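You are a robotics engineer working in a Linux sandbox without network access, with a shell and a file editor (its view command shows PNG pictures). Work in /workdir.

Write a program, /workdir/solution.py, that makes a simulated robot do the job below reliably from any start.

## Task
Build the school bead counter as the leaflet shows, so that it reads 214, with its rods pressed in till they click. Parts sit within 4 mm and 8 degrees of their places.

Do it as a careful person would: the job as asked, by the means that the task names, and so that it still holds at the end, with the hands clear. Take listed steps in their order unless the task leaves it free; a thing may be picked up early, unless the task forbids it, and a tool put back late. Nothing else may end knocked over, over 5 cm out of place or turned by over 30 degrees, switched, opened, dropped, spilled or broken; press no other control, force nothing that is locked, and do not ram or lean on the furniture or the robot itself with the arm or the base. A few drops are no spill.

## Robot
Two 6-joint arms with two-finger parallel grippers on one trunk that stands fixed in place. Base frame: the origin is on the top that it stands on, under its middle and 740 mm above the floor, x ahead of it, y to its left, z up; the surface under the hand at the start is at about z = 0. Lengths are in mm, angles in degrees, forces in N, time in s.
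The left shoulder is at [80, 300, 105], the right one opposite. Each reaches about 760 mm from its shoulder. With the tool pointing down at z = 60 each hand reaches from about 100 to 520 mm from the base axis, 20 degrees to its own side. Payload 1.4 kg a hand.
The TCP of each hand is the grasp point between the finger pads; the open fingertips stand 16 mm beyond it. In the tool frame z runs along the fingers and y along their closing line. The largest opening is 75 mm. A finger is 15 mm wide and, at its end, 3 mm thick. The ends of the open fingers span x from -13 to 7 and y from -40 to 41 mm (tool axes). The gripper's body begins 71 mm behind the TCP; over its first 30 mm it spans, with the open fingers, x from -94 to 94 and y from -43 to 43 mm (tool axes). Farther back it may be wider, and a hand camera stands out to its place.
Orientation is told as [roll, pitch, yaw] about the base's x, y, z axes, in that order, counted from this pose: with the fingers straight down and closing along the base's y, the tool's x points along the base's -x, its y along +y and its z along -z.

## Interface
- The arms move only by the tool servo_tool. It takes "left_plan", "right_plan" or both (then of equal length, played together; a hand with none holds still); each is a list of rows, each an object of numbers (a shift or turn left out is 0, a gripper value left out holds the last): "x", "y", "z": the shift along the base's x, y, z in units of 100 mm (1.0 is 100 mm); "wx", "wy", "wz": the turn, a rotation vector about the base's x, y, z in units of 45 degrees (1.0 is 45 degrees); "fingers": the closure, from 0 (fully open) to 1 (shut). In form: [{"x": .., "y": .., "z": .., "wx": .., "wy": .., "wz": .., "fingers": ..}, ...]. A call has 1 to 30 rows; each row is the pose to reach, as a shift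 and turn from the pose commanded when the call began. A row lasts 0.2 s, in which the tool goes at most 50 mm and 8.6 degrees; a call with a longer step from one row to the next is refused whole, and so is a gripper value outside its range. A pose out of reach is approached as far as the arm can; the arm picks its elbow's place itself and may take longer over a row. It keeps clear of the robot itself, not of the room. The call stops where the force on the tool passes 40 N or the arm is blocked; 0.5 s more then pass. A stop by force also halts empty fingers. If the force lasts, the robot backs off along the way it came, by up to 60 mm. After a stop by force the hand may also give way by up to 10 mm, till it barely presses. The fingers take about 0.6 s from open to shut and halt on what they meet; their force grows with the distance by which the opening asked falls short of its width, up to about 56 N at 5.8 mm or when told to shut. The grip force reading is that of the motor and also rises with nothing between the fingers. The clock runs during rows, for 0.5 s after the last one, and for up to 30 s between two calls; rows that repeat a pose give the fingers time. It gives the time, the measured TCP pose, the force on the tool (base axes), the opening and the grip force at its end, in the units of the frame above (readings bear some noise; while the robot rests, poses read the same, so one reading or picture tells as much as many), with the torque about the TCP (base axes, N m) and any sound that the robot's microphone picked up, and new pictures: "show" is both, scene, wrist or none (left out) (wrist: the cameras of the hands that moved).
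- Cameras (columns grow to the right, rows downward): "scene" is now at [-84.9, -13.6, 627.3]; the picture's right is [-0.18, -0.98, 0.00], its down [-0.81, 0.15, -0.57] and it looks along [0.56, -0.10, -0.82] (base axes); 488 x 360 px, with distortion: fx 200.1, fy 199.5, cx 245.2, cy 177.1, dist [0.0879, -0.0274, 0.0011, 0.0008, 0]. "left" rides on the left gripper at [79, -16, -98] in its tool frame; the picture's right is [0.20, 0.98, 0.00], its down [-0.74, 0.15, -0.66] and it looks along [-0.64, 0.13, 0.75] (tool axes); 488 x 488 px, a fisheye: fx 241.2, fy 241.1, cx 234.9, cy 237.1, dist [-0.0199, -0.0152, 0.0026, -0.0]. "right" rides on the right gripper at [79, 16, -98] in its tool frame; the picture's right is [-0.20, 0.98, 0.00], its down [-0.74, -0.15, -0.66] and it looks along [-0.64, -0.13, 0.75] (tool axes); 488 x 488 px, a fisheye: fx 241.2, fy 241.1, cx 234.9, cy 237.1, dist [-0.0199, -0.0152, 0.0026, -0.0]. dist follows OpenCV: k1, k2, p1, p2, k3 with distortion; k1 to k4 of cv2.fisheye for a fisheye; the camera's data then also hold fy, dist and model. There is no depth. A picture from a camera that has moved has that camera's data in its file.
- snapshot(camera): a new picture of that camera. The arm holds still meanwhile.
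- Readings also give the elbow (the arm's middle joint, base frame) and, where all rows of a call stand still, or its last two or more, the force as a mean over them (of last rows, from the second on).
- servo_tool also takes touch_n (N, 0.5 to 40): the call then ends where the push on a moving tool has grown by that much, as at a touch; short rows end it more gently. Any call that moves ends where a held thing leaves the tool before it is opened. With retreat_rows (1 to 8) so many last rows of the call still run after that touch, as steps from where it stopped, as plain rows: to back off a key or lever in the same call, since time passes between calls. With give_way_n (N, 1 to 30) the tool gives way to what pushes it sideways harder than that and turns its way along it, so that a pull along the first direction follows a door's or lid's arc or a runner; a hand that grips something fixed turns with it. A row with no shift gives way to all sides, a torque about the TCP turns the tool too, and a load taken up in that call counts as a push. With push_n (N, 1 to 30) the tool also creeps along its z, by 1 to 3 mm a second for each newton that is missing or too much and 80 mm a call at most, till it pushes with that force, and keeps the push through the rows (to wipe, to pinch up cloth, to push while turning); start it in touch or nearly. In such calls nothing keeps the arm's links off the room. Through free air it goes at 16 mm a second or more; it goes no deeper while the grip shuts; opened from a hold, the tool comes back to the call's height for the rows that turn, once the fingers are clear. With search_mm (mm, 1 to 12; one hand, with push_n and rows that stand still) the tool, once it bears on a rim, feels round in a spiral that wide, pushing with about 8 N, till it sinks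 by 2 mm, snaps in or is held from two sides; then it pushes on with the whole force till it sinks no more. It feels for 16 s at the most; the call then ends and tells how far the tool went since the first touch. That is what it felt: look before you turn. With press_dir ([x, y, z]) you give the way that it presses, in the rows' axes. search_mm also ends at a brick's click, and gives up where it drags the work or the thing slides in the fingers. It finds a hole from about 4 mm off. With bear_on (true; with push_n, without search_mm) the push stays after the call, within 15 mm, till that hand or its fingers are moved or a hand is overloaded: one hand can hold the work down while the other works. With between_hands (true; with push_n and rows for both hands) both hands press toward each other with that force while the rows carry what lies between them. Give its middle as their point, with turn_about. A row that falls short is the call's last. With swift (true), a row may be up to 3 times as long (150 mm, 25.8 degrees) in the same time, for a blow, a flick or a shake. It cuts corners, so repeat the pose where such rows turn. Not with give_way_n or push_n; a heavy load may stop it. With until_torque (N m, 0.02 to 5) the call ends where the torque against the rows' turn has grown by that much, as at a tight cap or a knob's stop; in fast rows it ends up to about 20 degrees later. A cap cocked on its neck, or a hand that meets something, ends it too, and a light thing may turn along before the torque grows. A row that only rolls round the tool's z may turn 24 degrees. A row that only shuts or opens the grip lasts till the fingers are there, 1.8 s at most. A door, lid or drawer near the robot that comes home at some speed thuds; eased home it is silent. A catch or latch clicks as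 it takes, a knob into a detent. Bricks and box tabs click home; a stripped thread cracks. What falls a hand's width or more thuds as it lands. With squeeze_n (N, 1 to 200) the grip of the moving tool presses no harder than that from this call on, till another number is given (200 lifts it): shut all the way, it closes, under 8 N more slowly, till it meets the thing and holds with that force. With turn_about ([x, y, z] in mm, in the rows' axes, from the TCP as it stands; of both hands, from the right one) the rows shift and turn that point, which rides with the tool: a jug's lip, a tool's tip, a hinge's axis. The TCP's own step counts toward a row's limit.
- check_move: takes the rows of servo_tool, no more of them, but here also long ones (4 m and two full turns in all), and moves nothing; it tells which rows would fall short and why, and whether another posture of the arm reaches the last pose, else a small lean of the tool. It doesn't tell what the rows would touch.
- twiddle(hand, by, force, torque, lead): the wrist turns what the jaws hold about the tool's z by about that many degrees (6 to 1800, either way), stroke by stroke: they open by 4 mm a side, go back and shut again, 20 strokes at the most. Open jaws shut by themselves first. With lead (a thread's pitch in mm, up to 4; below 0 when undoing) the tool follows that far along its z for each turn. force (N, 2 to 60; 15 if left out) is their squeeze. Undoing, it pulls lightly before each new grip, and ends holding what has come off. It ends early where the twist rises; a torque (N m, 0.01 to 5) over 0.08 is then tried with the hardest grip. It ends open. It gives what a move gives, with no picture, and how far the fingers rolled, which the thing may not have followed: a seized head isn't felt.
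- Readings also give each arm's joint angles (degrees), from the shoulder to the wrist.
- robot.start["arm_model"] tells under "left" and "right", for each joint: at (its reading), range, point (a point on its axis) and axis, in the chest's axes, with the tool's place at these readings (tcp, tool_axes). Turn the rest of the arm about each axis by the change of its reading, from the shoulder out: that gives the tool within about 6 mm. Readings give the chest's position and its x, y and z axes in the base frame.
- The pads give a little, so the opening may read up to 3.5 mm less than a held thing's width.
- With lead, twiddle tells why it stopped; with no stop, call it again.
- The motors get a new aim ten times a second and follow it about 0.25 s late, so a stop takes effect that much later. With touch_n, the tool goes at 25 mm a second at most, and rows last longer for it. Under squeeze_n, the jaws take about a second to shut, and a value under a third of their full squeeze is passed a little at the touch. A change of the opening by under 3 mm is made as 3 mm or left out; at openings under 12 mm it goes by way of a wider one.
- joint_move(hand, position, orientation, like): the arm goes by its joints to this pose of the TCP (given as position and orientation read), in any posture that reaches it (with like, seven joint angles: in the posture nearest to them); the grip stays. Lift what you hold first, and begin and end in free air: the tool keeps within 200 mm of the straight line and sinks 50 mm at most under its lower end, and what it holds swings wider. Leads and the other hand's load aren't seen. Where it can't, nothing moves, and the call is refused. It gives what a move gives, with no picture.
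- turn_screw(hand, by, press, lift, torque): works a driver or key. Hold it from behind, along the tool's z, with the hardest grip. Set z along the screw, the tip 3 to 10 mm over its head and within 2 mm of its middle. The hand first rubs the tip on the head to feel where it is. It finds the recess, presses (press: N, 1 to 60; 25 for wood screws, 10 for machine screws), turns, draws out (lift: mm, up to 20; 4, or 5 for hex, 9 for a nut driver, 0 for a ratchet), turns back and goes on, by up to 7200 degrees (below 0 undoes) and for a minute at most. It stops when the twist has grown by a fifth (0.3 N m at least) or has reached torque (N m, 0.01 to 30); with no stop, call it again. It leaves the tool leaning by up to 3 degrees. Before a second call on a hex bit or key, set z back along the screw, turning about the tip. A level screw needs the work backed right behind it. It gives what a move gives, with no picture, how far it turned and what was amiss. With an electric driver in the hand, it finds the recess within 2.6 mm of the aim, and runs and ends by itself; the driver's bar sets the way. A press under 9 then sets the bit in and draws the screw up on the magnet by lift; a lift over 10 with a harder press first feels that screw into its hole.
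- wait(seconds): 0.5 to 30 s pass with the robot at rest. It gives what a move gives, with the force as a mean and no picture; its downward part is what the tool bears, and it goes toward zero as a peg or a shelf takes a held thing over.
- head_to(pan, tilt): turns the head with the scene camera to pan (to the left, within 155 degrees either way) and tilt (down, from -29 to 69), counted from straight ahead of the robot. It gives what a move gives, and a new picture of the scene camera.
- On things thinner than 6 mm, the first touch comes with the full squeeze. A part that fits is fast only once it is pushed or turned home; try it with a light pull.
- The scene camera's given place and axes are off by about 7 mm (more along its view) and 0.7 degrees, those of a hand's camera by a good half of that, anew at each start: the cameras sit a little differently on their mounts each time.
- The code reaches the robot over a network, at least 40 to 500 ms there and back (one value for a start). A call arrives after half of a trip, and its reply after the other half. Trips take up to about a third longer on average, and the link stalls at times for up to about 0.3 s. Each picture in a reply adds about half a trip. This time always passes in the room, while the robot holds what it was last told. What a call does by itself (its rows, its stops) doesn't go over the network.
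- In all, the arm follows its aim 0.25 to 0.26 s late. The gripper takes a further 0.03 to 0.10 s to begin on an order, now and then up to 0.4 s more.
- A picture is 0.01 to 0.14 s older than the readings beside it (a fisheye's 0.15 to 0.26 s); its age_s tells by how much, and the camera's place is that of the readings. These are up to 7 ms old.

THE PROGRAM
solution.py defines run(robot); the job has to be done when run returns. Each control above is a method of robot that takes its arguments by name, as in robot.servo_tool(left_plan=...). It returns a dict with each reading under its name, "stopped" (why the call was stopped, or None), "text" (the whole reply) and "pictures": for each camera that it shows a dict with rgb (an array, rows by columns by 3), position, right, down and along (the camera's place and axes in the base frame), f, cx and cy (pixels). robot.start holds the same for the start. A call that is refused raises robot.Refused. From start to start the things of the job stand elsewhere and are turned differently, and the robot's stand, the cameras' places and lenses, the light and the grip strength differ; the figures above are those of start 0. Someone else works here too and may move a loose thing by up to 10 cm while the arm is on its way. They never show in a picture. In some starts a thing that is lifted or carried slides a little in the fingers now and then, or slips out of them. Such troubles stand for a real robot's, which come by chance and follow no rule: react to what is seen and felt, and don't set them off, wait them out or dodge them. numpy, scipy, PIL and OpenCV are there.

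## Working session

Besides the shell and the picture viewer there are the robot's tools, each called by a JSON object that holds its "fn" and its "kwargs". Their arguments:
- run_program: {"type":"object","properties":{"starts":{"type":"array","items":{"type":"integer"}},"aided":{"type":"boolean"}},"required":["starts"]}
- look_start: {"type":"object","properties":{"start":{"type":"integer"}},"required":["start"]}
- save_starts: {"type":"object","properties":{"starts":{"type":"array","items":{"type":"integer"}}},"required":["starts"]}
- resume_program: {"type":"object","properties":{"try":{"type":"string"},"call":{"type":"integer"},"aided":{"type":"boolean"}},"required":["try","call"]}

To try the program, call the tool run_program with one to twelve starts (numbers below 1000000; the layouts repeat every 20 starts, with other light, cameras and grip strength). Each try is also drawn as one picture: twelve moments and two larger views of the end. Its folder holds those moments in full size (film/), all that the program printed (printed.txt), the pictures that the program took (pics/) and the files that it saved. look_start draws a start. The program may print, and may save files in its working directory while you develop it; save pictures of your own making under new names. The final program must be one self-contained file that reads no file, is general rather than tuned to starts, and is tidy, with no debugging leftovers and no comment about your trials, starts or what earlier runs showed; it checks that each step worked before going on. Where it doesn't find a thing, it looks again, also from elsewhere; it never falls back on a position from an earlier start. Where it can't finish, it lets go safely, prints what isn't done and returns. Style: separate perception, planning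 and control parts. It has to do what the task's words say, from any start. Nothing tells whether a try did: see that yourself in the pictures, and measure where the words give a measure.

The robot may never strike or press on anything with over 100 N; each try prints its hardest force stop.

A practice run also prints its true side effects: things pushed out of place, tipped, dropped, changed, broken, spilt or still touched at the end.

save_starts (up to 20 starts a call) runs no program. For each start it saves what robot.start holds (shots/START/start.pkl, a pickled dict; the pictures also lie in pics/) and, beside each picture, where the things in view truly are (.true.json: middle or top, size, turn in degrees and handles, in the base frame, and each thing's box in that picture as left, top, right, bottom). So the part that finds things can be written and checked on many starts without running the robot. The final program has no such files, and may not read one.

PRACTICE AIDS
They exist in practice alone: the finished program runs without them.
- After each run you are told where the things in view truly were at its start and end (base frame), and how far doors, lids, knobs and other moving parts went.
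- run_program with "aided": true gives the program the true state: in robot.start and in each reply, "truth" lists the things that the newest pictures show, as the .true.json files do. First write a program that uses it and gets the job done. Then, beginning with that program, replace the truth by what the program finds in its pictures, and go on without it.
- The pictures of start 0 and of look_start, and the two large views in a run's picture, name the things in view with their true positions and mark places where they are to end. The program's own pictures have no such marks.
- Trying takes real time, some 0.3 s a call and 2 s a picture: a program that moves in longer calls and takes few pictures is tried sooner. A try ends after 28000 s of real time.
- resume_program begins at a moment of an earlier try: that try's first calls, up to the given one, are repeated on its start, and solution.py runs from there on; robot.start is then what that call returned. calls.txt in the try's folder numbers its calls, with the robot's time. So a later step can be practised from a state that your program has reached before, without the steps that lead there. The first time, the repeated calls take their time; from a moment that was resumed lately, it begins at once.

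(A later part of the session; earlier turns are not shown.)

View /workdir/view/a.png

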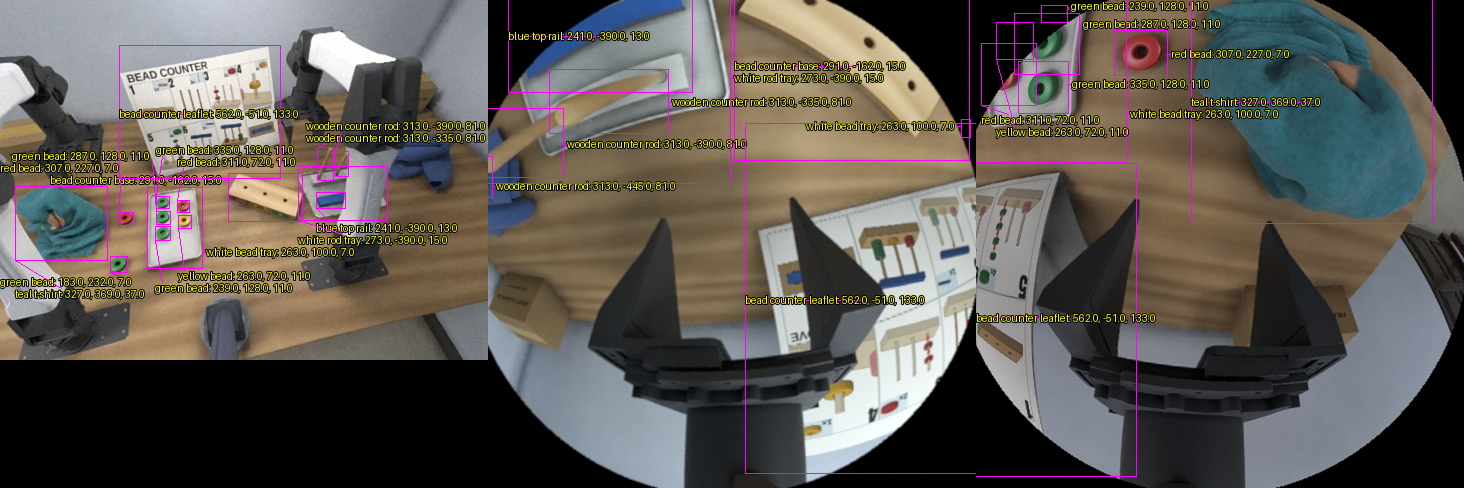

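View /workdir/view/b.png

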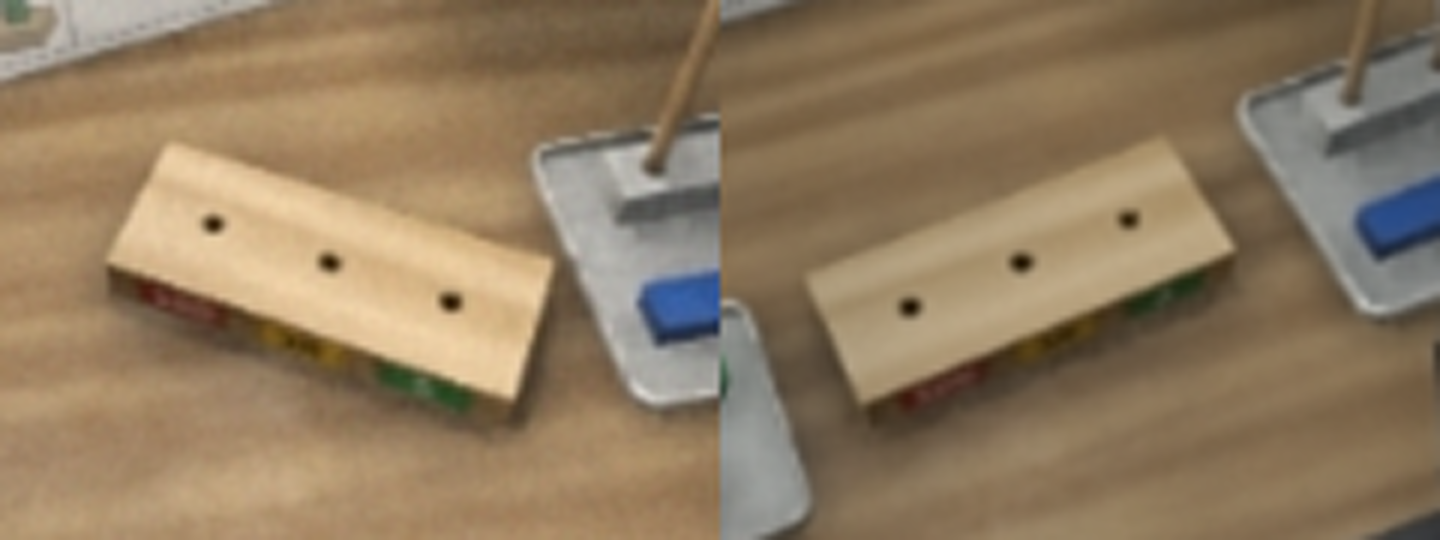

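```bash
mkdir -p /workdir/dev && cd /workdir/dev && cat > kin.py <<'EOF'
import numpy as np
from scipy.spatial.transform import Rotation as Rot
DOWN=np.diag([-1.,1.,-1.])
def rv(v): return Rot.from_rotvec(np.asarray(v,float)).as_matrix()
def logR(R): return Rot.from_matrix(R).as_rotvec()
def Rz(a): return rv([0,0,np.radians(a)])
def Ry(a): return rv([0,np.radians(a),0])
def Rx(a): return rv([np.radians(a),0,0])
def rpy2R(o): return Rot.from_euler('xyz',o,degrees=True).as_matrix()@DOWN
def R2rpy(R): return Rot.from_matrix(R@DOWN).as_euler('xyz',degrees=True)
def pose(R,p):
    T=np.eye(4);T[:3,:3]=R;T[:3,3]=p;return T
def inv(T): return pose(T[:3,:3].T,-T[:3,:3].T@T[:3,3])
def orth(M):
    u,_,vt=np.linalg.svd(M);return u@vt
J=[0,1,3,4,5,6]
class Kin:
    def __init__(s,m,chest):
        s.at=np.array(m['at'])[J];s.rng=np.array(m['range'])[J]
        s.pt=np.array(m['point'])[J]+chest;a=np.array(m['axis'])[J];s.ax=a/np.linalg.norm(a,axis=1)[:,None]
        s.T0=pose(orth(np.array(m['tool_axes']).T),np.array(m['tcp'])+chest)
    def chain(s,q):
        T=np.eye(4);pts=[];axs=[]
        for i in range(6):
            pts.append(T[:3,:3]@s.pt[i]+T[:3,3]);axs.append(T[:3,:3]@s.ax[i])
            R=rv(s.ax[i]*np.radians(q[i]-s.at[i]));T=T@pose(R,s.pt[i]-R@s.pt[i])
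        return T@s.T0,np.array(pts),np.array(axs)
    def fk(s,q): return s.chain(q)[0]
    def jac(s,q):
        T,p,a=s.chain(q);return T,np.vstack([np.cross(a,T[:3,3]-p).T,a.T])
    def ik(s,T,q0=None):
        if q0 is None:
            d=T[:3,3]-s.pt[0];q0=np.array([np.degrees(np.arctan2(d[1],d[0]))*s.ax[0,2],25,75,60,90,0.])
        q=np.array(q0,float)
        for it in range(60):
            Tc,Jm=s.jac(q);e=np.r_[T[:3,3]-Tc[:3,3],200*logR(T[:3,:3]@Tc[:3,:3].T)]
            if np.linalg.norm(e)<.05: break
            Jm[3:]*=200
            dq=np.linalg.solve(Jm.T@Jm+25*np.eye(6),Jm.T@e);dq*=min(1,.3/np.abs(dq).max())
            q=np.clip(q+np.degrees(dq),s.rng[:,0],s.rng[:,1])
        return q,np.linalg.norm(e)
def tool_R(az,tilt,roll=0): return Rz(az)@Ry(-tilt)@Rz(roll)@DOWN
EOF
python3 -c "
from kin import *
import pickle
s=pickle.load(open('../shots/1/start.pkl','rb'))
k=Kin(s['arm_model']['right'],np.array([0,0,105.]))
for tilt in [0,10,20,30,40,60,90]:
  print('tilt',tilt)
  for z in [10,60,100,140,175,200,240,300]:
    ok=[]
    for r in range(80,760,10):
        q,e=k.ik(pose(tool_R(0,tilt),[60+r,-300,z]))
        if e<1 and (q-k.rng[:,0]).min()>3 and (k.rng[:,1]-q).min()>3 and q[2]>10: ok.append(r)
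    print('  z',z,(min(ok),max(ok)) if ok else None,end=';')
  print()
"

```

```text
tilt 0
  z 10 (80, 460);  z 60 (80, 430);  z 100 (80, 400);  z 140 (110, 340);  z 175 None;  z 200 None;  z 240 None;  z 300 None;
tilt 10
  z 10 (80, 510);  z 60 (80, 490);  z 100 (80, 460);  z 140 (90, 430);  z 175 (140, 380);  z 200 (210, 310);  z 240 None;  z 300 None;
tilt 20
  z 10 (80, 550);  z 60 (80, 540);  z 100 (80, 520);  z 140 (80, 490);  z 175 (100, 460);  z 200 (130, 430);  z 240 (220, 350);  z 300 None;
tilt 30
  z 10 (80, 600);  z 60 (80, 580);  z 100 (80, 560);  z 140 (80, 540);  z 175 (80, 520);  z 200 (100, 500);  z 240 (140, 460);  z 300 None;
tilt 40
  z 10 (120, 640);  z 60 (90, 630);  z 100 (80, 610);  z 140 (80, 590);  z 175 (80, 570);  z 200 (80, 550);  z 240 (100, 520);  z 300 (160, 450);
tilt 60
  z 10 (290, 710);  z 60 (180, 710);  z 100 (160, 700);  z 140 (130, 680);  z 175 (90, 670);  z 200 (80, 650);  z 240 (80, 630);  z 300 (80, 580);
tilt 90
  z 10 (530, 750);  z 60 (460, 750);  z 100 (360, 750);  z 140 (320, 750);  z 175 (240, 750);  z 200 (230, 750);  z 240 (200, 740);  z 300 (130, 710);
```

```bash
cd /workdir/dev && cat > explib.py <<'EOF'
import pickle, time
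class Rec:
    def __init__(s,robot):
        s.r=robot;s.last=dict(robot.start);s.log=[('start',{},robot.start)]
        s.kin={h:Kin(robot.start['arm_model'][h],np.array([0,0,105.])) for h in ('left','right')} if 'arm_model' in robot.start else None
        s.cmd={h:s.T(h) for h in ('left','right')}
    def call(s,name,tag='',**kw):
        rep=getattr(s.r,name)(**kw);s.log.append((name+':'+tag,kw,rep))
        s.last.update({k:v for k,v in rep.items() if k not in('pictures',)})
        return rep
    def T(s,h): return pose(rpy2R(s.last[h+'_orientation']),s.last[h+'_position'])
    def save(s): pickle.dump(s.log,open('log.pkl','wb'))
    def rel(s,h,dp,dw=(0,0,0),fingers=None,step=35,hold=0,tag='',**kw):
        dp=np.array(dp,float);dw=np.array(dw,float)
        n=int(max(1,np.ceil(np.linalg.norm(dp)/step),np.ceil(np.linalg.norm(dw)/7)))
        rows=[]
        for i in list(range(1,n+1))+[n]*hold:
            p=dp*i/n/100;w=dw*i/n/45
            row=dict(x=p[0],y=p[1],z=p[2],wx=w[0],wy=w[1],wz=w[2])
            row={k:float(v) for k,v in row.items()}
            if fingers is not None: row['fingers']=fingers
            rows.append(row)
        s.cmd[h]=pose(rv(np.radians(dw))@s.cmd[h][:3,:3],s.cmd[h][:3,3]+dp)
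        rep=s.call('servo_tool',tag,**{h+'_plan':rows},**kw)
        if rep['stopped']: print('STOP',tag,rep['stopped'])
        return rep
    def goto(s,h,p,R,**kw):
        C=s.cmd[h]
        return s.rel(h,np.array(p)-C[:3,3],np.degrees(logR(R@C[:3,:3].T)),**kw)
    def err(s,h,p,R):
        T=s.T(h);return np.array(p)-T[:3,3],np.degrees(logR(R@T[:3,:3].T))
    def snap(s,cam,tag=''): return s.call('snapshot',tag,camera=cam)
np.set_printoptions(precision=1,suppress=True,linewidth=200)
EOF
cat > e1.py <<'EOF'
def run(robot):
    r=Rec(robot);h='right'
    try:
        r.goto(h,[400,-296,170],tool_R(0,15))
        r.goto(h,[380,-280,230],tool_R(5,28))
        B=np.array([282,-141,30.]);az0=np.degrees(np.arctan2(B[1]+300,B[0]-60))
        poses=[(0,0,200,25,0),(0,0,120,15,0),(0,0,70,10,0),(0,0,70,25,0),(0,0,90,10,-45),(0,0,90,10,-90),(0,0,90,10,45),(0,0,90,10,90),(0,0,90,10,0),
               (-60,0,120,10,0),(40,0,120,10,0),(0,80,120,20,-20),(0,-40,170,20,20),(0,0,170,20,0),(0,0,170,40,0),(0,0,120,15,0)]
        for dx,dy,z,tilt,roll in poses:
            p=np.array([B[0]+dx,B[1]+dy,z]);az=np.degrees(np.arctan2(p[1]+300,p[0]-60));R=tool_R(az,tilt,roll)
            r.goto(h,p,R,hold=1);rep=r.snap(h,'survey')
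            print(p,tilt,roll,'err',*r.err(h,p,R),'F',rep.get(h+'_contact_force'),rep.get(h+'_joint angles'))
        print(rep['text']);print(rep.keys())
        for ax in range(3):
            for d in [1]*6+[-1]*10+[1]*4:
                v=np.zeros(3);v[ax]=d*1.0;a=r.T(h);rep=r.rel(h,v,tag='step')
                print(ax,d,'moved',r.T(h)[:3,3]-a[:3,3],'err',*r.err(h,r.cmd[h][:3,3],r.cmd[h][:3,:3]),'F',rep[h+'_contact_force'],rep['time_s'])
        # beads
        for p,tilt in [([235,52,110],15),([235,52,50],15),([260,110,120],25)]:
            az=np.degrees(np.arctan2(p[1]+300,p[0]-60));R=tool_R(az,tilt)
            r.goto(h,p,R,hold=1);rep=r.snap(h,'beads');print(p,*r.err(h,p,R))
        r.goto(h,[280,-140,220],tool_R(35,25))
        r.goto(h,[316,-395,220],tool_R(-20,25),hold=1);r.snap(h,'rods');r.snap('scene')
        r.goto(h,[316,-395,185],tool_R(-20,15),hold=1);r.snap(h,'rods')
        # leaflet
        r.goto(h,[316,-395,220],tool_R(-20,25))
        r.goto(h,[400,-130,200],tool_R(20,50),hold=1);r.snap(h,'leaflet');r.snap('scene')
    finally: r.save()
EOF
cat kin.py explib.py e1.py > ../solution.py
```

```text
(no output)
```

{"fn": "run_program", "kwargs": {"starts": [14], "aided": true}}

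```text
start 14: the program ran to its end; ended at 99 s after 110 calls; force stops 0; side effects: none; picture: runs/003_start14/film.png
truly, at the start (base frame, mm): bead counter base middle [282.0, -141.0, 15.0], turned -87.0 degrees; red bead middle [235.0, 148.0, 11.0], turned -90.0 degrees; red bead middle [235.0, 52.0, 11.0], turned -90.0 degrees; yellow bead middle [178.0, 176.0, 7.0], turned 161.0 degrees; green bead middle [291.0, 172.0, 11.0], turned -90.0 degrees; green bead middle [291.0, 124.0, 11.0], turned -90.0 degrees; green bead middle [291.0, 76.0, 11.0], turned -90.0 degrees; green bead middle [291.0, 28.0, 11.0], turned -90.0 degrees; blue top rail middle [244.0, -398.0, 13.0], turned -88.0 degrees; wooden counter rod middle [314.0, -340.0, 81.0], turned -88.0 degrees; wooden counter rod middle [316.0, -395.0, 81.0], turned -88.0 degrees; wooden counter rod middle [318.0, -450.0, 81.0], turned -88.0 degrees; teal t-shirt middle [327.0, 369.0, 37.0], its own corners (two of the hem, then the upper outer ends) [[327.0, 289.0, 2.0], [316.0, 363.0, 1.0], [421.0, 418.0, 1.0], [244.0, 315.0, 1.0]], the middle of its top edge [341.0, 453.0, 5.0], 19% lying open; white rod tray middle [276.0, -397.0, 15.0], turned -88.0 degrees; bead counter leaflet middle [617.0, -149.0, 133.0], turned -88.0 degrees; white bead tray middle [263.0, 100.0, 7.0], turned -90.0 degrees
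truly, at the end (base frame, mm): bead counter base middle [282.0, -141.0, 15.0], turned -87.0 degrees; red bead middle [235.0, 148.0, 11.0], turned -90.0 degrees; red bead middle [235.0, 52.0, 11.0], turned -90.0 degrees; yellow bead middle [178.0, 176.0, 7.0], turned 161.0 degrees; green bead middle [291.0, 172.0, 11.0], turned -90.0 degrees; green bead middle [291.0, 124.0, 11.0], turned -90.0 degrees; green bead middle [291.0, 76.0, 11.0], turned -90.0 degrees; green bead middle [291.0, 28.0, 11.0], turned -90.0 degrees; blue top rail middle [244.0, -398.0, 13.0], turned -88.0 degrees; wooden counter rod middle [314.0, -340.0, 81.0], turned -88.0 degrees; wooden counter rod middle [316.0, -395.0, 81.0], turned -88.0 degrees; wooden counter rod middle [318.0, -450.0, 81.0], turned -88.0 degrees; teal t-shirt middle [327.0, 369.0, 37.0], its own corners (two of the hem, then the upper outer ends) [[327.0, 289.0, 2.0], [316.0, 363.0, 1.0], [421.0, 418.0, 1.0], [244.0, 315.0, 1.0]], the middle of its top edge [341.0, 453.0, 5.0], 19% lying open; bead counter leaflet middle [617.0, -149.0, 133.0], turned -88.0 degrees; white bead tray middle [263.0, 100.0, 7.0], turned -90.0 degrees; sealed plug carton middle [628.0, 475.0, 45.0], turned -84.0 degrees
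] err [-0.5 -1.7  0.4] [-0.2 -0.   0.1] F [1.8, 0.5, 1.4] 63.0
1 -1 moved [-0.1 -1.2  0.2] err [-0.4 -1.5  0.2] [-0.1  0.  -0. ] F [-0.1, 0.6, -0.3] 63.8
1 -1 moved [-0.1 -0.3  0.4] err [-0.3 -2.2 -0.2] [-0.3  0.1 -0. ] F [1.0, 1.2, 0.7] 64.6
1 1 moved [-0.3  0.2 -0.3] err [ 0.  -1.4  0.1] [-0.1  0.  -0. ] F [-0.4, 0.1, 0.5] 65.4
1 1 moved [-0.3  0.5 -0.2] err [ 0.3 -0.9  0.3] [-0.1  0.  -0.1] F [-0.2, -0.4, -0.3] 66.2
1 1 moved [-0.1  0.2  0. ] err [ 0.4 -0.1  0.3] [-0.1  0.  -0.1] F [-0.4, -1.2, -0.1] 67.0
1 1 moved [0.  0.3 0.4] err [ 0.4  0.6 -0.1] [-0.1  0.  -0.2] F [0.1, -0.6, -0.6] 67.8
2 1 moved [0. 0. 0.] err [0.4 0.6 0.9] [-0.1  0.  -0.2] F [-0.7, -1.2, 0.0] 68.6
2 1 moved [0.3 0.7 1.3] err [ 0.1 -0.1  0.6] [-0.3  0.2 -0.2] F [-0.1, -1.0, -1.1] 69.4
2 1 moved [-0.2 -0.1  1.3] err [0.3 0.  0.3] [-0.2  0.1 -0.2] F [0.4, -0.9, 0.1] 70.2
2 1 moved [ 0.2 -0.2 -0.1] err [0.1 0.2 1.4] [-0.2  0.1 -0.2] F [0.0, 0.3, 0.4] 71.0
2 1 moved [-0.1  0.   1.2] err [0.2 0.2 1.2] [-0.2  0.1 -0.2] F [0.2, 0.7, -0.7] 71.9
2 1 moved [ 0.2 -0.2  1. ] err [0.  0.4 1.2] [-0.2  0.1 -0.2] F [-0.6, -0.2, -0.9] 72.7
2 -1 moved [0. 0. 0.] err [0.  0.4 0.2] [-0.2  0.1 -0.2] F [0.7, -1.0, 0.1] 73.5
2 -1 moved [ 0.1  0.1 -0.1] err [-0.1  0.3 -0.7] [-0.2  0.1 -0.2] F [-0.7, 0.1, -1.4] 74.2
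2 -1 moved [-0.1 -0.1  0. ] err [ 0.   0.4 -1.7] [-0.2  0.1 -0.2] F [-0.3, 0.3, 0.3] 75.0
2 -1 moved [-0.1  0.2 -0.8] err [ 0.1  0.2 -1.9] [-0.2  0.1 -0.2] F [0.4, 0.5, -0.9] 75.8
2 -1 moved [ 0.2 -0.2 -1.2] err [-0.1  0.4 -1.7] [-0.3  0.  -0.1] F [0.2, 0.4, 0.2] 76.7
2 -1 moved [-0.3  0.  -0.3] err [ 0.2  0.4 -2.4] [-0.2  0.1 -0.1] F [-0.1, 0.0, 1.0] 77.5
2 -1 moved [ 0.2  0.6 -1.7] err [ 0.  -0.2 -1.7] [-0.3  0.2 -0.2] F [0.2, -0.1, 0.3] 78.3
2 -1 moved [-0.1 -0.9 -0.8] err [ 0.1  0.7 -1.9] [-0.3  0.  -0.1] F [0.6, 0.6, 1.2] 79.1
2 -1 moved [ 0.3  0.3 -1.2] err [-0.2  0.4 -1.7] [-0.3  0.  -0.1] F [0.6, 0.0, -0.3] 79.9
2 -1 moved [-0.9 -0.1 -1.4] err [ 0.7  0.5 -1.3] [-0.1  0.  -0.2] F [0.9, 0.2, 0.1] 80.7
2 1 moved [ 0.   0.  -0.1] err [ 0.7  0.5 -0.2] [-0.1  0.  -0.2] F [1.4, -0.4, 0.0] 81.5
2 1 moved [ 0.7 -0.6  0.2] err [0.  1.1 0.6] [-0.2 -0.  -0. ] F [0.0, 0.6, 1.1] 82.3
2 1 moved [-0.1  1.1  1.2] err [0.1 0.  0.4] [-0.2  0.1 -0.2] F [-0.4, -0.3, -1.2] 83.1
2 1 moved [ 0.  -0.3  0.1] err [0.1 0.3 1.3] [-0.3  0.  -0.1] F [0.1, -0.9, -0.2] 83.9
[235, 52, 110] [-0.4  0.3 -0.4] [-0.5  0.3  0.2]
[235, 52, 50] [-0.2 -1.  -3.2] [-0.4  0.2  0.2]
[260, 110, 120] [-1.   1.  -1.1] [-0.2  0.3  0.1]
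```

```bash
cd /workdir; ls runs/003_start14 runs/003_start14/film | head -40; ls runs/003_start14/pics | head -8; head -75 runs/003_start14/printed.txt; head -5 runs/003_start14/calls.txt | cut -c1-300
```

```text
runs/003_start14:
calls.txt
film
film.png
log.pkl
pics
printed.txt
solution.py

runs/003_start14/film:
00_0s.png
01_11s.png
02_18s.png
03_31s.png
04_42s.png
05_53s.png
06_59s.png
07_70s.png
08_81s.png
09_94s.png
10_94s.png
11_99s.png
000_left.json
000_left.png
000_right.json
000_right.png
000_scene.json
000_scene.png
004_right.json
004_right.png
[ 282. -141.  200.] 25 0 err [1.  0.1 0.4] [-0.1 -0.3 -0. ] F None None
[ 282. -141.  120.] 15 0 err [ 0.1  0.1 -1.7] [-0.4  0.1  0.1] F None None
[ 282. -141.   70.] 10 0 err [-0.8  0.5 -2.5] [-0.2  0.1  0.1] F None None
[ 282. -141.   70.] 25 0 err [-0.4  0.8  0.4] [ 0.3 -0.5  0.2] F None None
[ 282. -141.   90.] 10 -45 err [-0.1  0.3  0.4] [ 0.1  0.4 -0.3] F None None
[ 282. -141.   90.] 10 -90 err [ 0.2 -0.3  0.9] [ 0.1 -0.2 -0.4] F None None
[ 282. -141.   90.] 10 45 err [-0.3 -0.6  0.1] [-0.1 -0.2  0.4] F None None
[ 282. -141.   90.] 10 90 err [0.6 0.6 1. ] [ 0.3 -0.5  0.4] F None None
[ 282. -141.   90.] 10 0 err [0.  1.3 0.4] [ 0.1  0.1 -0.3] F None None
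[ 222. -141.  120.] 10 0 err [-2.3  0.1  0.5] [-0.2 -0.1  0.4] F None None
[ 322. -141.  120.] 10 0 err [-1.7  0.1  0.5] [-0.5  0.4 -0.5] F None None
[282. -61. 120.] 20 -20 err [-0.7  1.2  0.8] [ 0.6 -0.3 -0. ] F None None
[ 282. -181.  170.] 20 20 err [-0.4 -0.3  0.7] [-0.2 -0.   0.2] F None None
[ 282. -141.  170.] 20 0 err [1.  1.8 0.6] [ 0.3 -0.2  0.1] F None None
[ 282. -141.  170.] 40 0 err [ 0.3  0.1 -0.1] [ 0.4 -0.3  0.1] F None None
[ 282. -141.  120.] 15 0 err [ 0.2 -0.5 -0.6] [-0.4  0.2 -0.1] F None None
taken
dict_keys(['stopped', 'text', 'taken', 'truth', 'pictures'])
0 1 moved [ 0.4 -0.2 -0.5] err [ 0.8 -0.3 -0.1] [-0.3  0.1 -0.1] F [0.1, -0.7, -1.3] 36.4
0 1 moved [ 1.  -0.3 -0.2] err [0.8 0.  0.1] [-0.3  0.1 -0. ] F [0.0, -0.1, 0.5] 37.2
0 1 moved [ 0.5  0.5 -0.6] err [ 1.3 -0.5  0.7] [-0.2 -0.  -0. ] F [-1.2, -0.9, -0.9] 38.0
0 1 moved [ 0.6 -0.3  0.5] err [ 1.7 -0.2  0.2] [-0.3  0.1 -0. ] F [0.0, -0.7, 0.1] 38.8
0 1 moved [1.6 0.3 0.9] err [ 1.1 -0.5 -0.7] [-0.3  0.1 -0. ] F [0.0, 0.2, 0.6] 39.6
0 1 moved [ 0.6 -0.2 -0.4] err [ 1.5 -0.3 -0.3] [-0.3  0.1 -0. ] F [-0.4, 0.0, 0.4] 40.4
0 -1 moved [-0.1  0.1  0. ] err [ 0.6 -0.4 -0.3] [-0.3  0.1 -0. ] F [-0.5, -1.1, -0.4] 41.2
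0 -1 moved [-0.1  0.2  0.1] err [-0.3 -0.6 -0.4] [-0.3  0.1 -0. ] F [0.1, -0.3, -0.6] 42.0
0 -1 moved [-0.4  0.5  0.1] err [-0.9 -1.1 -0.5] [-0.3  0.1 -0.1] F [0.7, -0.3, -0.4] 42.8
0 -1 moved [-1.2 -0.9 -1.1] err [-0.7 -0.2  0.6] [-0.2 -0.  -0.2] F [-0.1, 1.3, 0.4] 43.6
0 -1 moved [-0.2  0.2  0.6] err [-1.5 -0.4  0. ] [-0.3  0.  -0.2] F [-0.1, 1.4, 0.9] 44.5
0 -1 moved [-0.2  0.1 -0.2] err [-2.3 -0.5  0.2] [-0.2 -0.  -0.2] F [0.1, -0.5, -0.2] 45.3
0 -1 moved [-2.1 -0.3 -0.7] err [-1.2 -0.2  0.9] [-0.2 -0.1 -0.2] F [-0.4, 0.6, 0.6] 46.1
0 -1 moved [-0.6  0.6  0.2] err [-1.6 -0.8  0.7] [-0.2 -0.  -0.2] F [1.3, 0.6, 0.4] 46.9
0 -1 moved [-1.5 -0.6  0.6] err [-1.1 -0.2  0.1] [-0.3  0.  -0.2] F [0.0, 0.2, -0.6] 47.7
0 -1 moved [-1.3  0.7 -0.2] err [-0.8 -0.9  0.3] [-0.3 -0.1 -0.3] F [0.1, 1.0, 0.2] 48.6
0 1 moved [ 0.5 -0.5  0. ] err [-0.3 -0.4  0.3] [-0.3 -0.1 -0.2] F [-0.3, 0.3, -0.4] 49.4
0 1 moved [ 0.1  0.2 -0.2] err [ 0.6 -0.6  0.5] [-0.3 -0.1 -0.2] F [-0.3, -0.7, 0.6] 50.2
0 1 moved [0.4 0.4 0.5] err [ 1.2 -1.   0. ] [-0.4 -0.  -0.2] F [-0.1, -0.3, -0.8] 51.0
0 1 moved [ 0.3 -0.6 -0.4] err [ 1.9 -0.4  0.4] [-0.3 -0.1 -0.2] F [0.0, -0.6, 0.2] 51.8
1 1 moved [0.9 0.5 1.1] err [ 1.   0.1 -0.7] [-0.4 -0.  -0.1] F [-0.6, -0.5, 0.2] 52.5
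1 1 moved [-0.8  1.  -1.1] err [1.8 0.1 0.4] [-0.3 -0.1 -0.3] F [0.0, 0.2, -0.5] 53.4
1 1 moved [1.  0.9 0.7] err [ 0.8  0.2 -0.3] [-0.4 -0.  -0.3] F [-0.7, -1.1, -0.3] 54.2
1 1 moved [ 0.2  0.5 -0.5] err [0.6 0.7 0.2] [-0.3 -0.1 -0.3] F [-1.1, -0.9, -1.6] 55.0
1 1 moved [-0.2  0.7 -0.4] err [0.8 1.  0.6] [-0.2 -0.2 -0.3] F [-1.0, -1.2, 0.3] 55.8
1 1 moved [-0.1  1.3  1.1] err [ 0.9  0.7 -0.5] [-0.4 -0.  -0.3] F [-0.1, 0.2, -0.3] 56.6
1 -1 moved [ 0.2 -0.3  0. ] err [ 0.7  0.  -0.5] [-0.4 -0.  -0.3] F [0.0, 0.0, -0.2] 57.4
1 -1 moved [ 0.1 -0.3 -0.3] err [ 0.6 -0.7 -0.2] [-0.4 -0.  -0.2] F [-0.3, 0.1, -0.3] 58.2
1 -1 moved [ 0.4 -0.5  0. ] err [ 0.2 -1.2 -0.2] [-0.4 -0.1 -0.1] F [-0.5, -0.2, 0.5] 59.0
1 -1 moved [ 0.2 -0.4  0.1] err [ 0.  -1.8 -0.3] [-0.4 -0.  -0.1] F [0.5, 0.0, 1.4] 59.8
1 -1 moved [ 0.2 -1.7 -0.1] err [-0.2 -1.1 -0.2] [-0.3 -0.1  0. ] F [1.5, 1.6, 0.3] 60.6
1 -1 moved [ 0.2 -0.1 -0.2] err [-0.4 -2.   0. ] [-0.3 -0.1  0. ] F [0.0, 1.0, 0.9] 61.4
1 -1 moved [-0.1 -1.3 -0.4] err [-0.3 -1.7  0.4] [-0.2 -0.1  0.1] F [0.3, 0.7, 0.6] 62.2
1 -1 moved [ 0.2 -1.   0. ] err [-0.5 -1.7  0.4] [-0.2 -0.   0.1] F [1.8, 0.5, 1.4] 63.0
1 -1 moved [-0.1 -1.2  0.2] err [-0.4 -1.5  0.2] [-0.1  0.  -0. ] F [-0.1, 0.6, -0.3] 63.8
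1 -1 moved [-0.1 -0.3  0.4] err [-0.3 -2.2 -0.2] [-0.3  0.1 -0. ] F [1.0, 1.2, 0.7] 64.6
1 1 moved [-0.3  0.2 -0.3] err [ 0.  -1.4  0.1] [-0.1  0.  -0. ] F [-0.4, 0.1, 0.5] 65.4
1 1 moved [-0.3  0.5 -0.2] err [ 0.3 -0.9  0.3] [-0.1  0.  -0.1] F [-0.2, -0.4, -0.3] 66.2
1 1 moved [-0.1  0.2  0. ] err [ 0.4 -0.1  0.3] [-0.1  0.  -0.1] F [-0.4, -1.2, -0.1] 67.0
1 1 moved [0.  0.3 0.4] err [ 0.4  0.6 -0.1] [-0.1  0.  -0.2] F [0.1, -0.6, -0.6] 67.8
2 1 moved [0. 0. 0.] err [0.4 0.6 0.9] [-0.1  0.  -0.2] F [-0.7, -1.2, 0.0] 68.6
2 1 moved [0.3 0.7 1.3] err [ 0.1 -0.1  0.6] [-0.3  0.2 -0.2] F [-0.1, -1.0, -1.1] 69.4
2 1 moved [-0.2 -0.1  1.3] err [0.3 0.  0.3] [-0.2  0.1 -0.2] F [0.4, -0.9, 0.1] 70.2
2 1 moved [ 0.2 -0.2 -0.1] err [0.1 0.2 1.4] [-0.2  0.1 -0.2] F [0.0, 0.3, 0.4] 71.0
2 1 moved [-0.1  0.   1.2] err [0.2 0.2 1.2] [-0.2  0.1 -0.2] F [0.2, 0.7, -0.7] 71.9
2 1 moved [ 0.2 -0.2  1. ] err [0.  0.4 1.2] [-0.2  0.1 -0.2] F [-0.6, -0.2, -0.9] 72.7
2 -1 moved [0. 0. 0.] err [0.  0.4 0.2] [-0.2  0.1 -0.2] F [0.7, -1.0, 0.1] 73.5
2 -1 moved [ 0.1  0.1 -0.1] err [-0.1  0.3 -0.7] [-0.2  0.1 -0.2] F [-0.7, 0.1, -1.4] 74.2
2 -1 moved [-0.1 -0.1  0. ] err [ 0.   0.4 -1.7] [-0.2  0.1 -0.2] F [-0.3, 0.3, 0.3] 75.0
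2 -1 moved [-0.1  0.2 -0.8] err [ 0.1  0.2 -1.9] [-0.2  0.1 -0.2] F [0.4, 0.5, -0.9] 75.8
2 -1 moved [ 0.2 -0.2 -1.2] err [-0.1  0.4 -1.7] [-0.3  0.  -0.1] F [0.2, 0.4, 0.2] 76.7
2 -1 moved [-0.3  0.  -0.3] err [ 0.2  0.4 -2.4] [-0.2  0.1 -0.1] F [-0.1, 0.0, 1.0] 77.5
2 -1 moved [ 0.2  0.6 -1.7] err [ 0.  -0.2 -1.7] [-0.3  0.2 -0.2] F [0.2, -0.1, 0.3] 78.3
2 -1 moved [-0.1 -0.9 -0.8] err [ 0.1  0.7 -1.9] [-0.3  0.  -0.1] F [0.6, 0.6, 1.2] 79.1
2 -1 moved [ 0.3  0.3 -1.2] err [-0.2  0.4 -1.7] [-0.3  0.  -0.1] F [0.6, 0.0, -0.3] 79.9
2 -1 moved [-0.9 -0.1 -1.4] err [ 0.7  0.5 -1.3] [-0.1  0.  -0.2] F [0.9, 0.2, 0.1] 80.7
2 1 moved [ 0.   0.  -0.1] err [ 0.7  0.5 -0.2] [-0.1  0.  -0.2] F [1.4, -0.4, 0.0] 81.5
1 1.2 s servo_tool
2 2.2 s servo_tool
3 4.0 s servo_tool
4 4.1 s snapshot
5 5.6 s servo_tool
```

View /workdir/runs/003_start14/film.png

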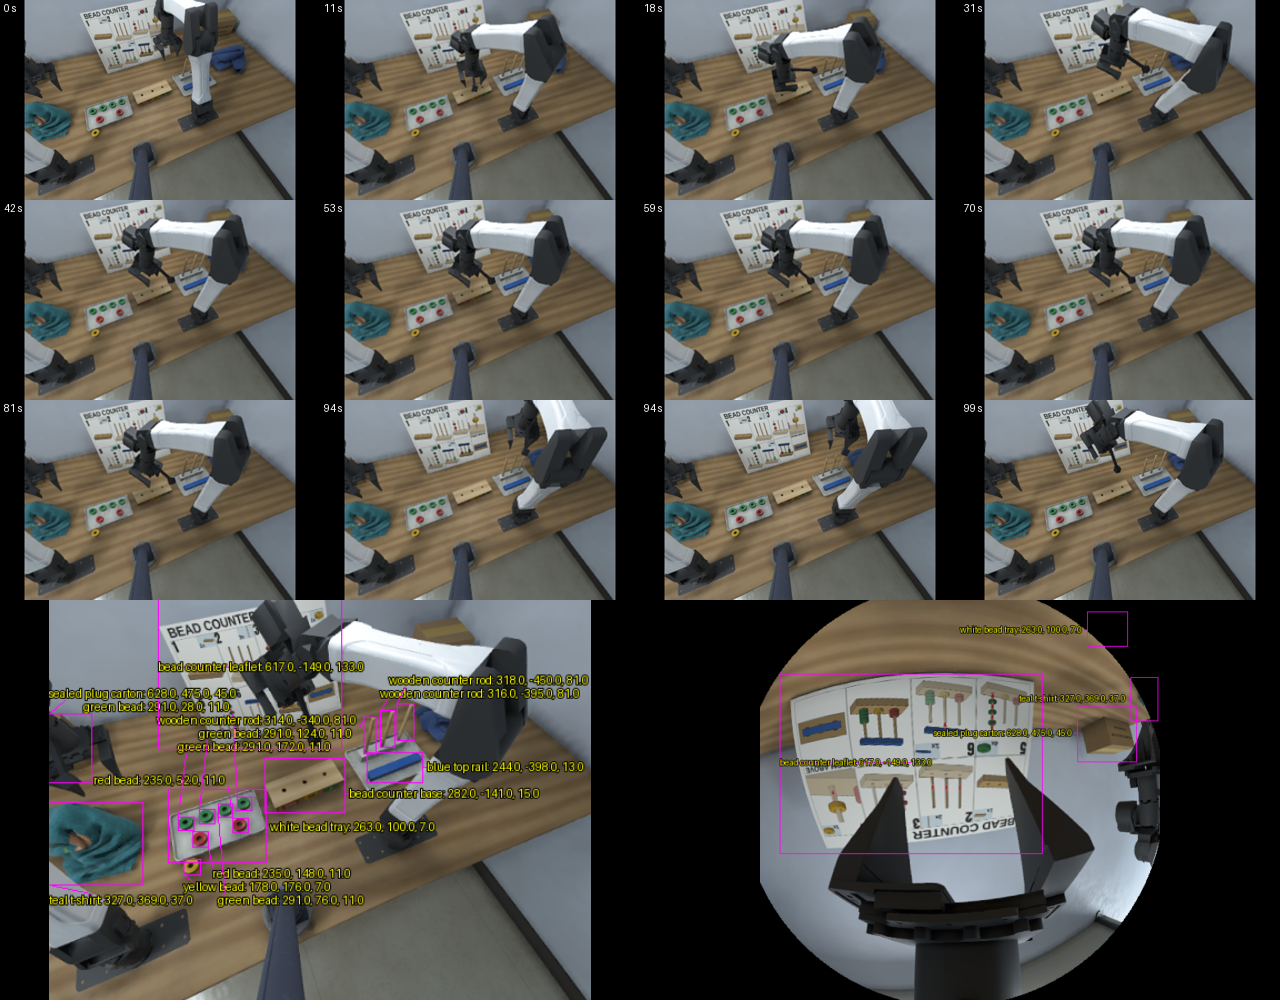

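```bash
cd /workdir/dev && cat > mont.py <<'EOF'
import sys,cv2,glob,numpy as np,os
def mont(ims,cols=3,out='/workdir/view/a.png',scale=1):
    H=max(i.shape[0] for i in ims);W=max(i.shape[1] for i in ims)
    ims=[np.pad(i,((0,H-i.shape[0]),(0,W-i.shape[1]),(0,0))) for i in ims]
    while len(ims)%cols: ims.append(ims[0]*0)
    m=np.vstack([np.hstack(ims[i:i+cols]) for i in range(0,len(ims),cols)])
    if scale!=1: m=cv2.resize(m,None,fx=scale,fy=scale,interpolation=cv2.INTER_AREA if scale<1 else cv2.INTER_CUBIC)
    cv2.imwrite(out,m)
def load(f):
    im=cv2.imread(f);cv2.putText(im,os.path.basename(f)[:-4],(2,14),0,.5,(0,255,255),1);return im
if __name__=='__main__':
    mont([load(f) for f in sys.argv[4:]],int(sys.argv[2]),'/workdir/view/'+sys.argv[1]+'.png',float(sys.argv[3]))
EOF
cd ../runs/003_start14/pics; ls *.png | tr '\n' ' '; python3 /workdir/dev/mont.py a 3 1 004_right.png 006_right.png 008_right.png 014_right.png 096_right.png 098_right.png 100_right.png 103_right.png 106_right.png
```

```text
000_left.png 000_right.png 000_scene.png 004_right.png 007_right.png 009_right.png 011_right.png 014_right.png 016_right.png 019_right.png 021_right.png 024_right.png 026_right.png 028_right.png 030_right.png 033_right.png 035_right.png 037_right.png 039_right.png 110_right.png 113_right.png 115_right.png 119_right.png 120_scene.png 122_right.png 125_right.png 126_scene.png [ WARN:0@0.053] global loadsave.cpp:275 findDecoder imread_('006_right.png'): can't open/read file: check file path/integrity
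[ WARN:0@0.053] global loadsave.cpp:275 findDecoder imread_('008_right.png'): can't open/read file: check file path/integrity
[ WARN:0@0.069] global loadsave.cpp:275 findDecoder imread_('096_right.png'): can't open/read file: check file path/integrity
[ WARN:0@0.069] global loadsave.cpp:275 findDecoder imread_('098_right.png'): can't open/read file: check file path/integrity
[ WARN:0@0.069] global loadsave.cpp:275 findDecoder imread_('100_right.png'): can't open/read file: check file path/integrity
[ WARN:0@0.069] global loadsave.cpp:275 findDecoder imread_('103_right.png'): can't open/read file: check file path/integrity
[ WARN:0@0.069] global loadsave.cpp:275 findDecoder imread_('106_right.png'): can't open/read file: check file path/integrity
Traceback (most recent call last):
  File "/workdir/dev/mont.py", line 12, in <module>
    mont([load(f) for f in sys.argv[4:]],int(sys.argv[2]),'/workdir/view/'+sys.argv[1]+'.png',float(sys.argv[3]))
    ~~~~^^^^^^^^^^^^^^^^^^^^^^^^^^^^^^^^^^^^^^^^^^^^^^^^^^^^^^^^^^^^^^^^^^^^^^^^^^^^^^^^^^^^^^^^^^^^^^^^^^^^^^^^^
  File "/workdir/dev/mont.py", line 3, in mont
    H=max(i.shape[0] for i in ims);W=max(i.shape[1] for i in ims)
  File "/workdir/dev/mont.py", line 3, in <genexpr>
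    H=max(i.shape[0] for i in ims);W=max(i.shape[1] for i in ims)
          ^^^^^^^
AttributeError: 'NoneType' object has no attribute 'shape'
```

View /workdir/view/a.png

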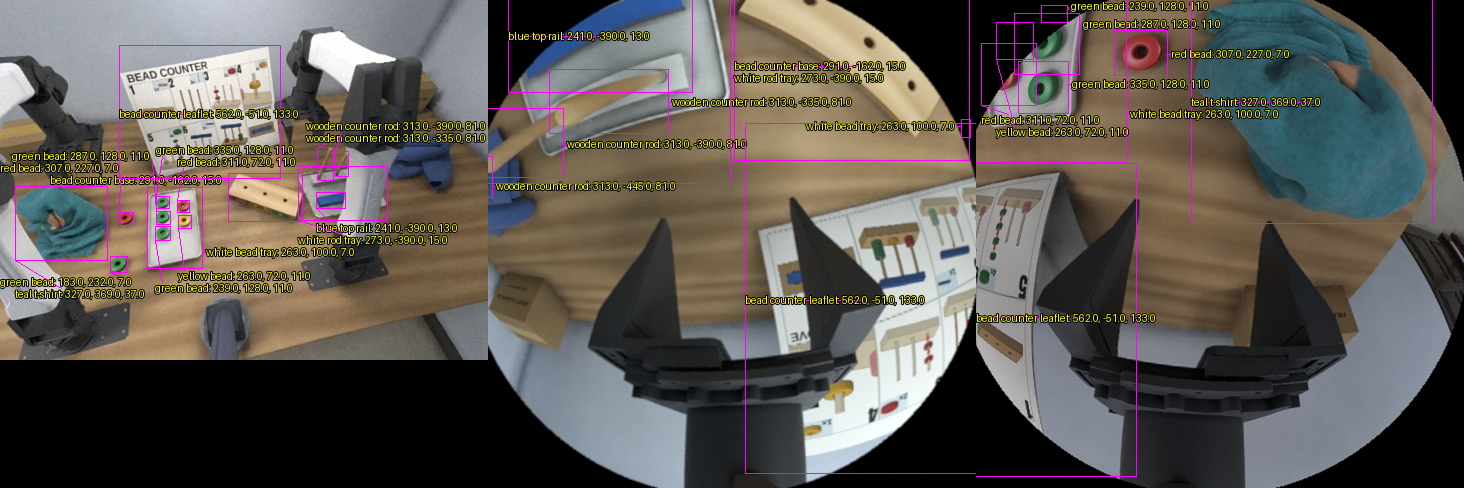

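```bash
cd /workdir/runs/003_start14/pics; python3 /workdir/dev/mont.py a 3 1 004_right.png 007_right.png 009_right.png 016_right.png 110_right.png 113_right.png 115_right.png 119_right.png 122_right.png; python3 -c "
import cv2,numpy as np
im=cv2.imread('125_right.png')[::-1,::-1][160:410,130:480]
cv2.imwrite('/workdir/view/b.png',cv2.resize(im,None,fx=3,fy=3,interpolation=cv2.INTER_CUBIC))"
```

```text
(no output)
```

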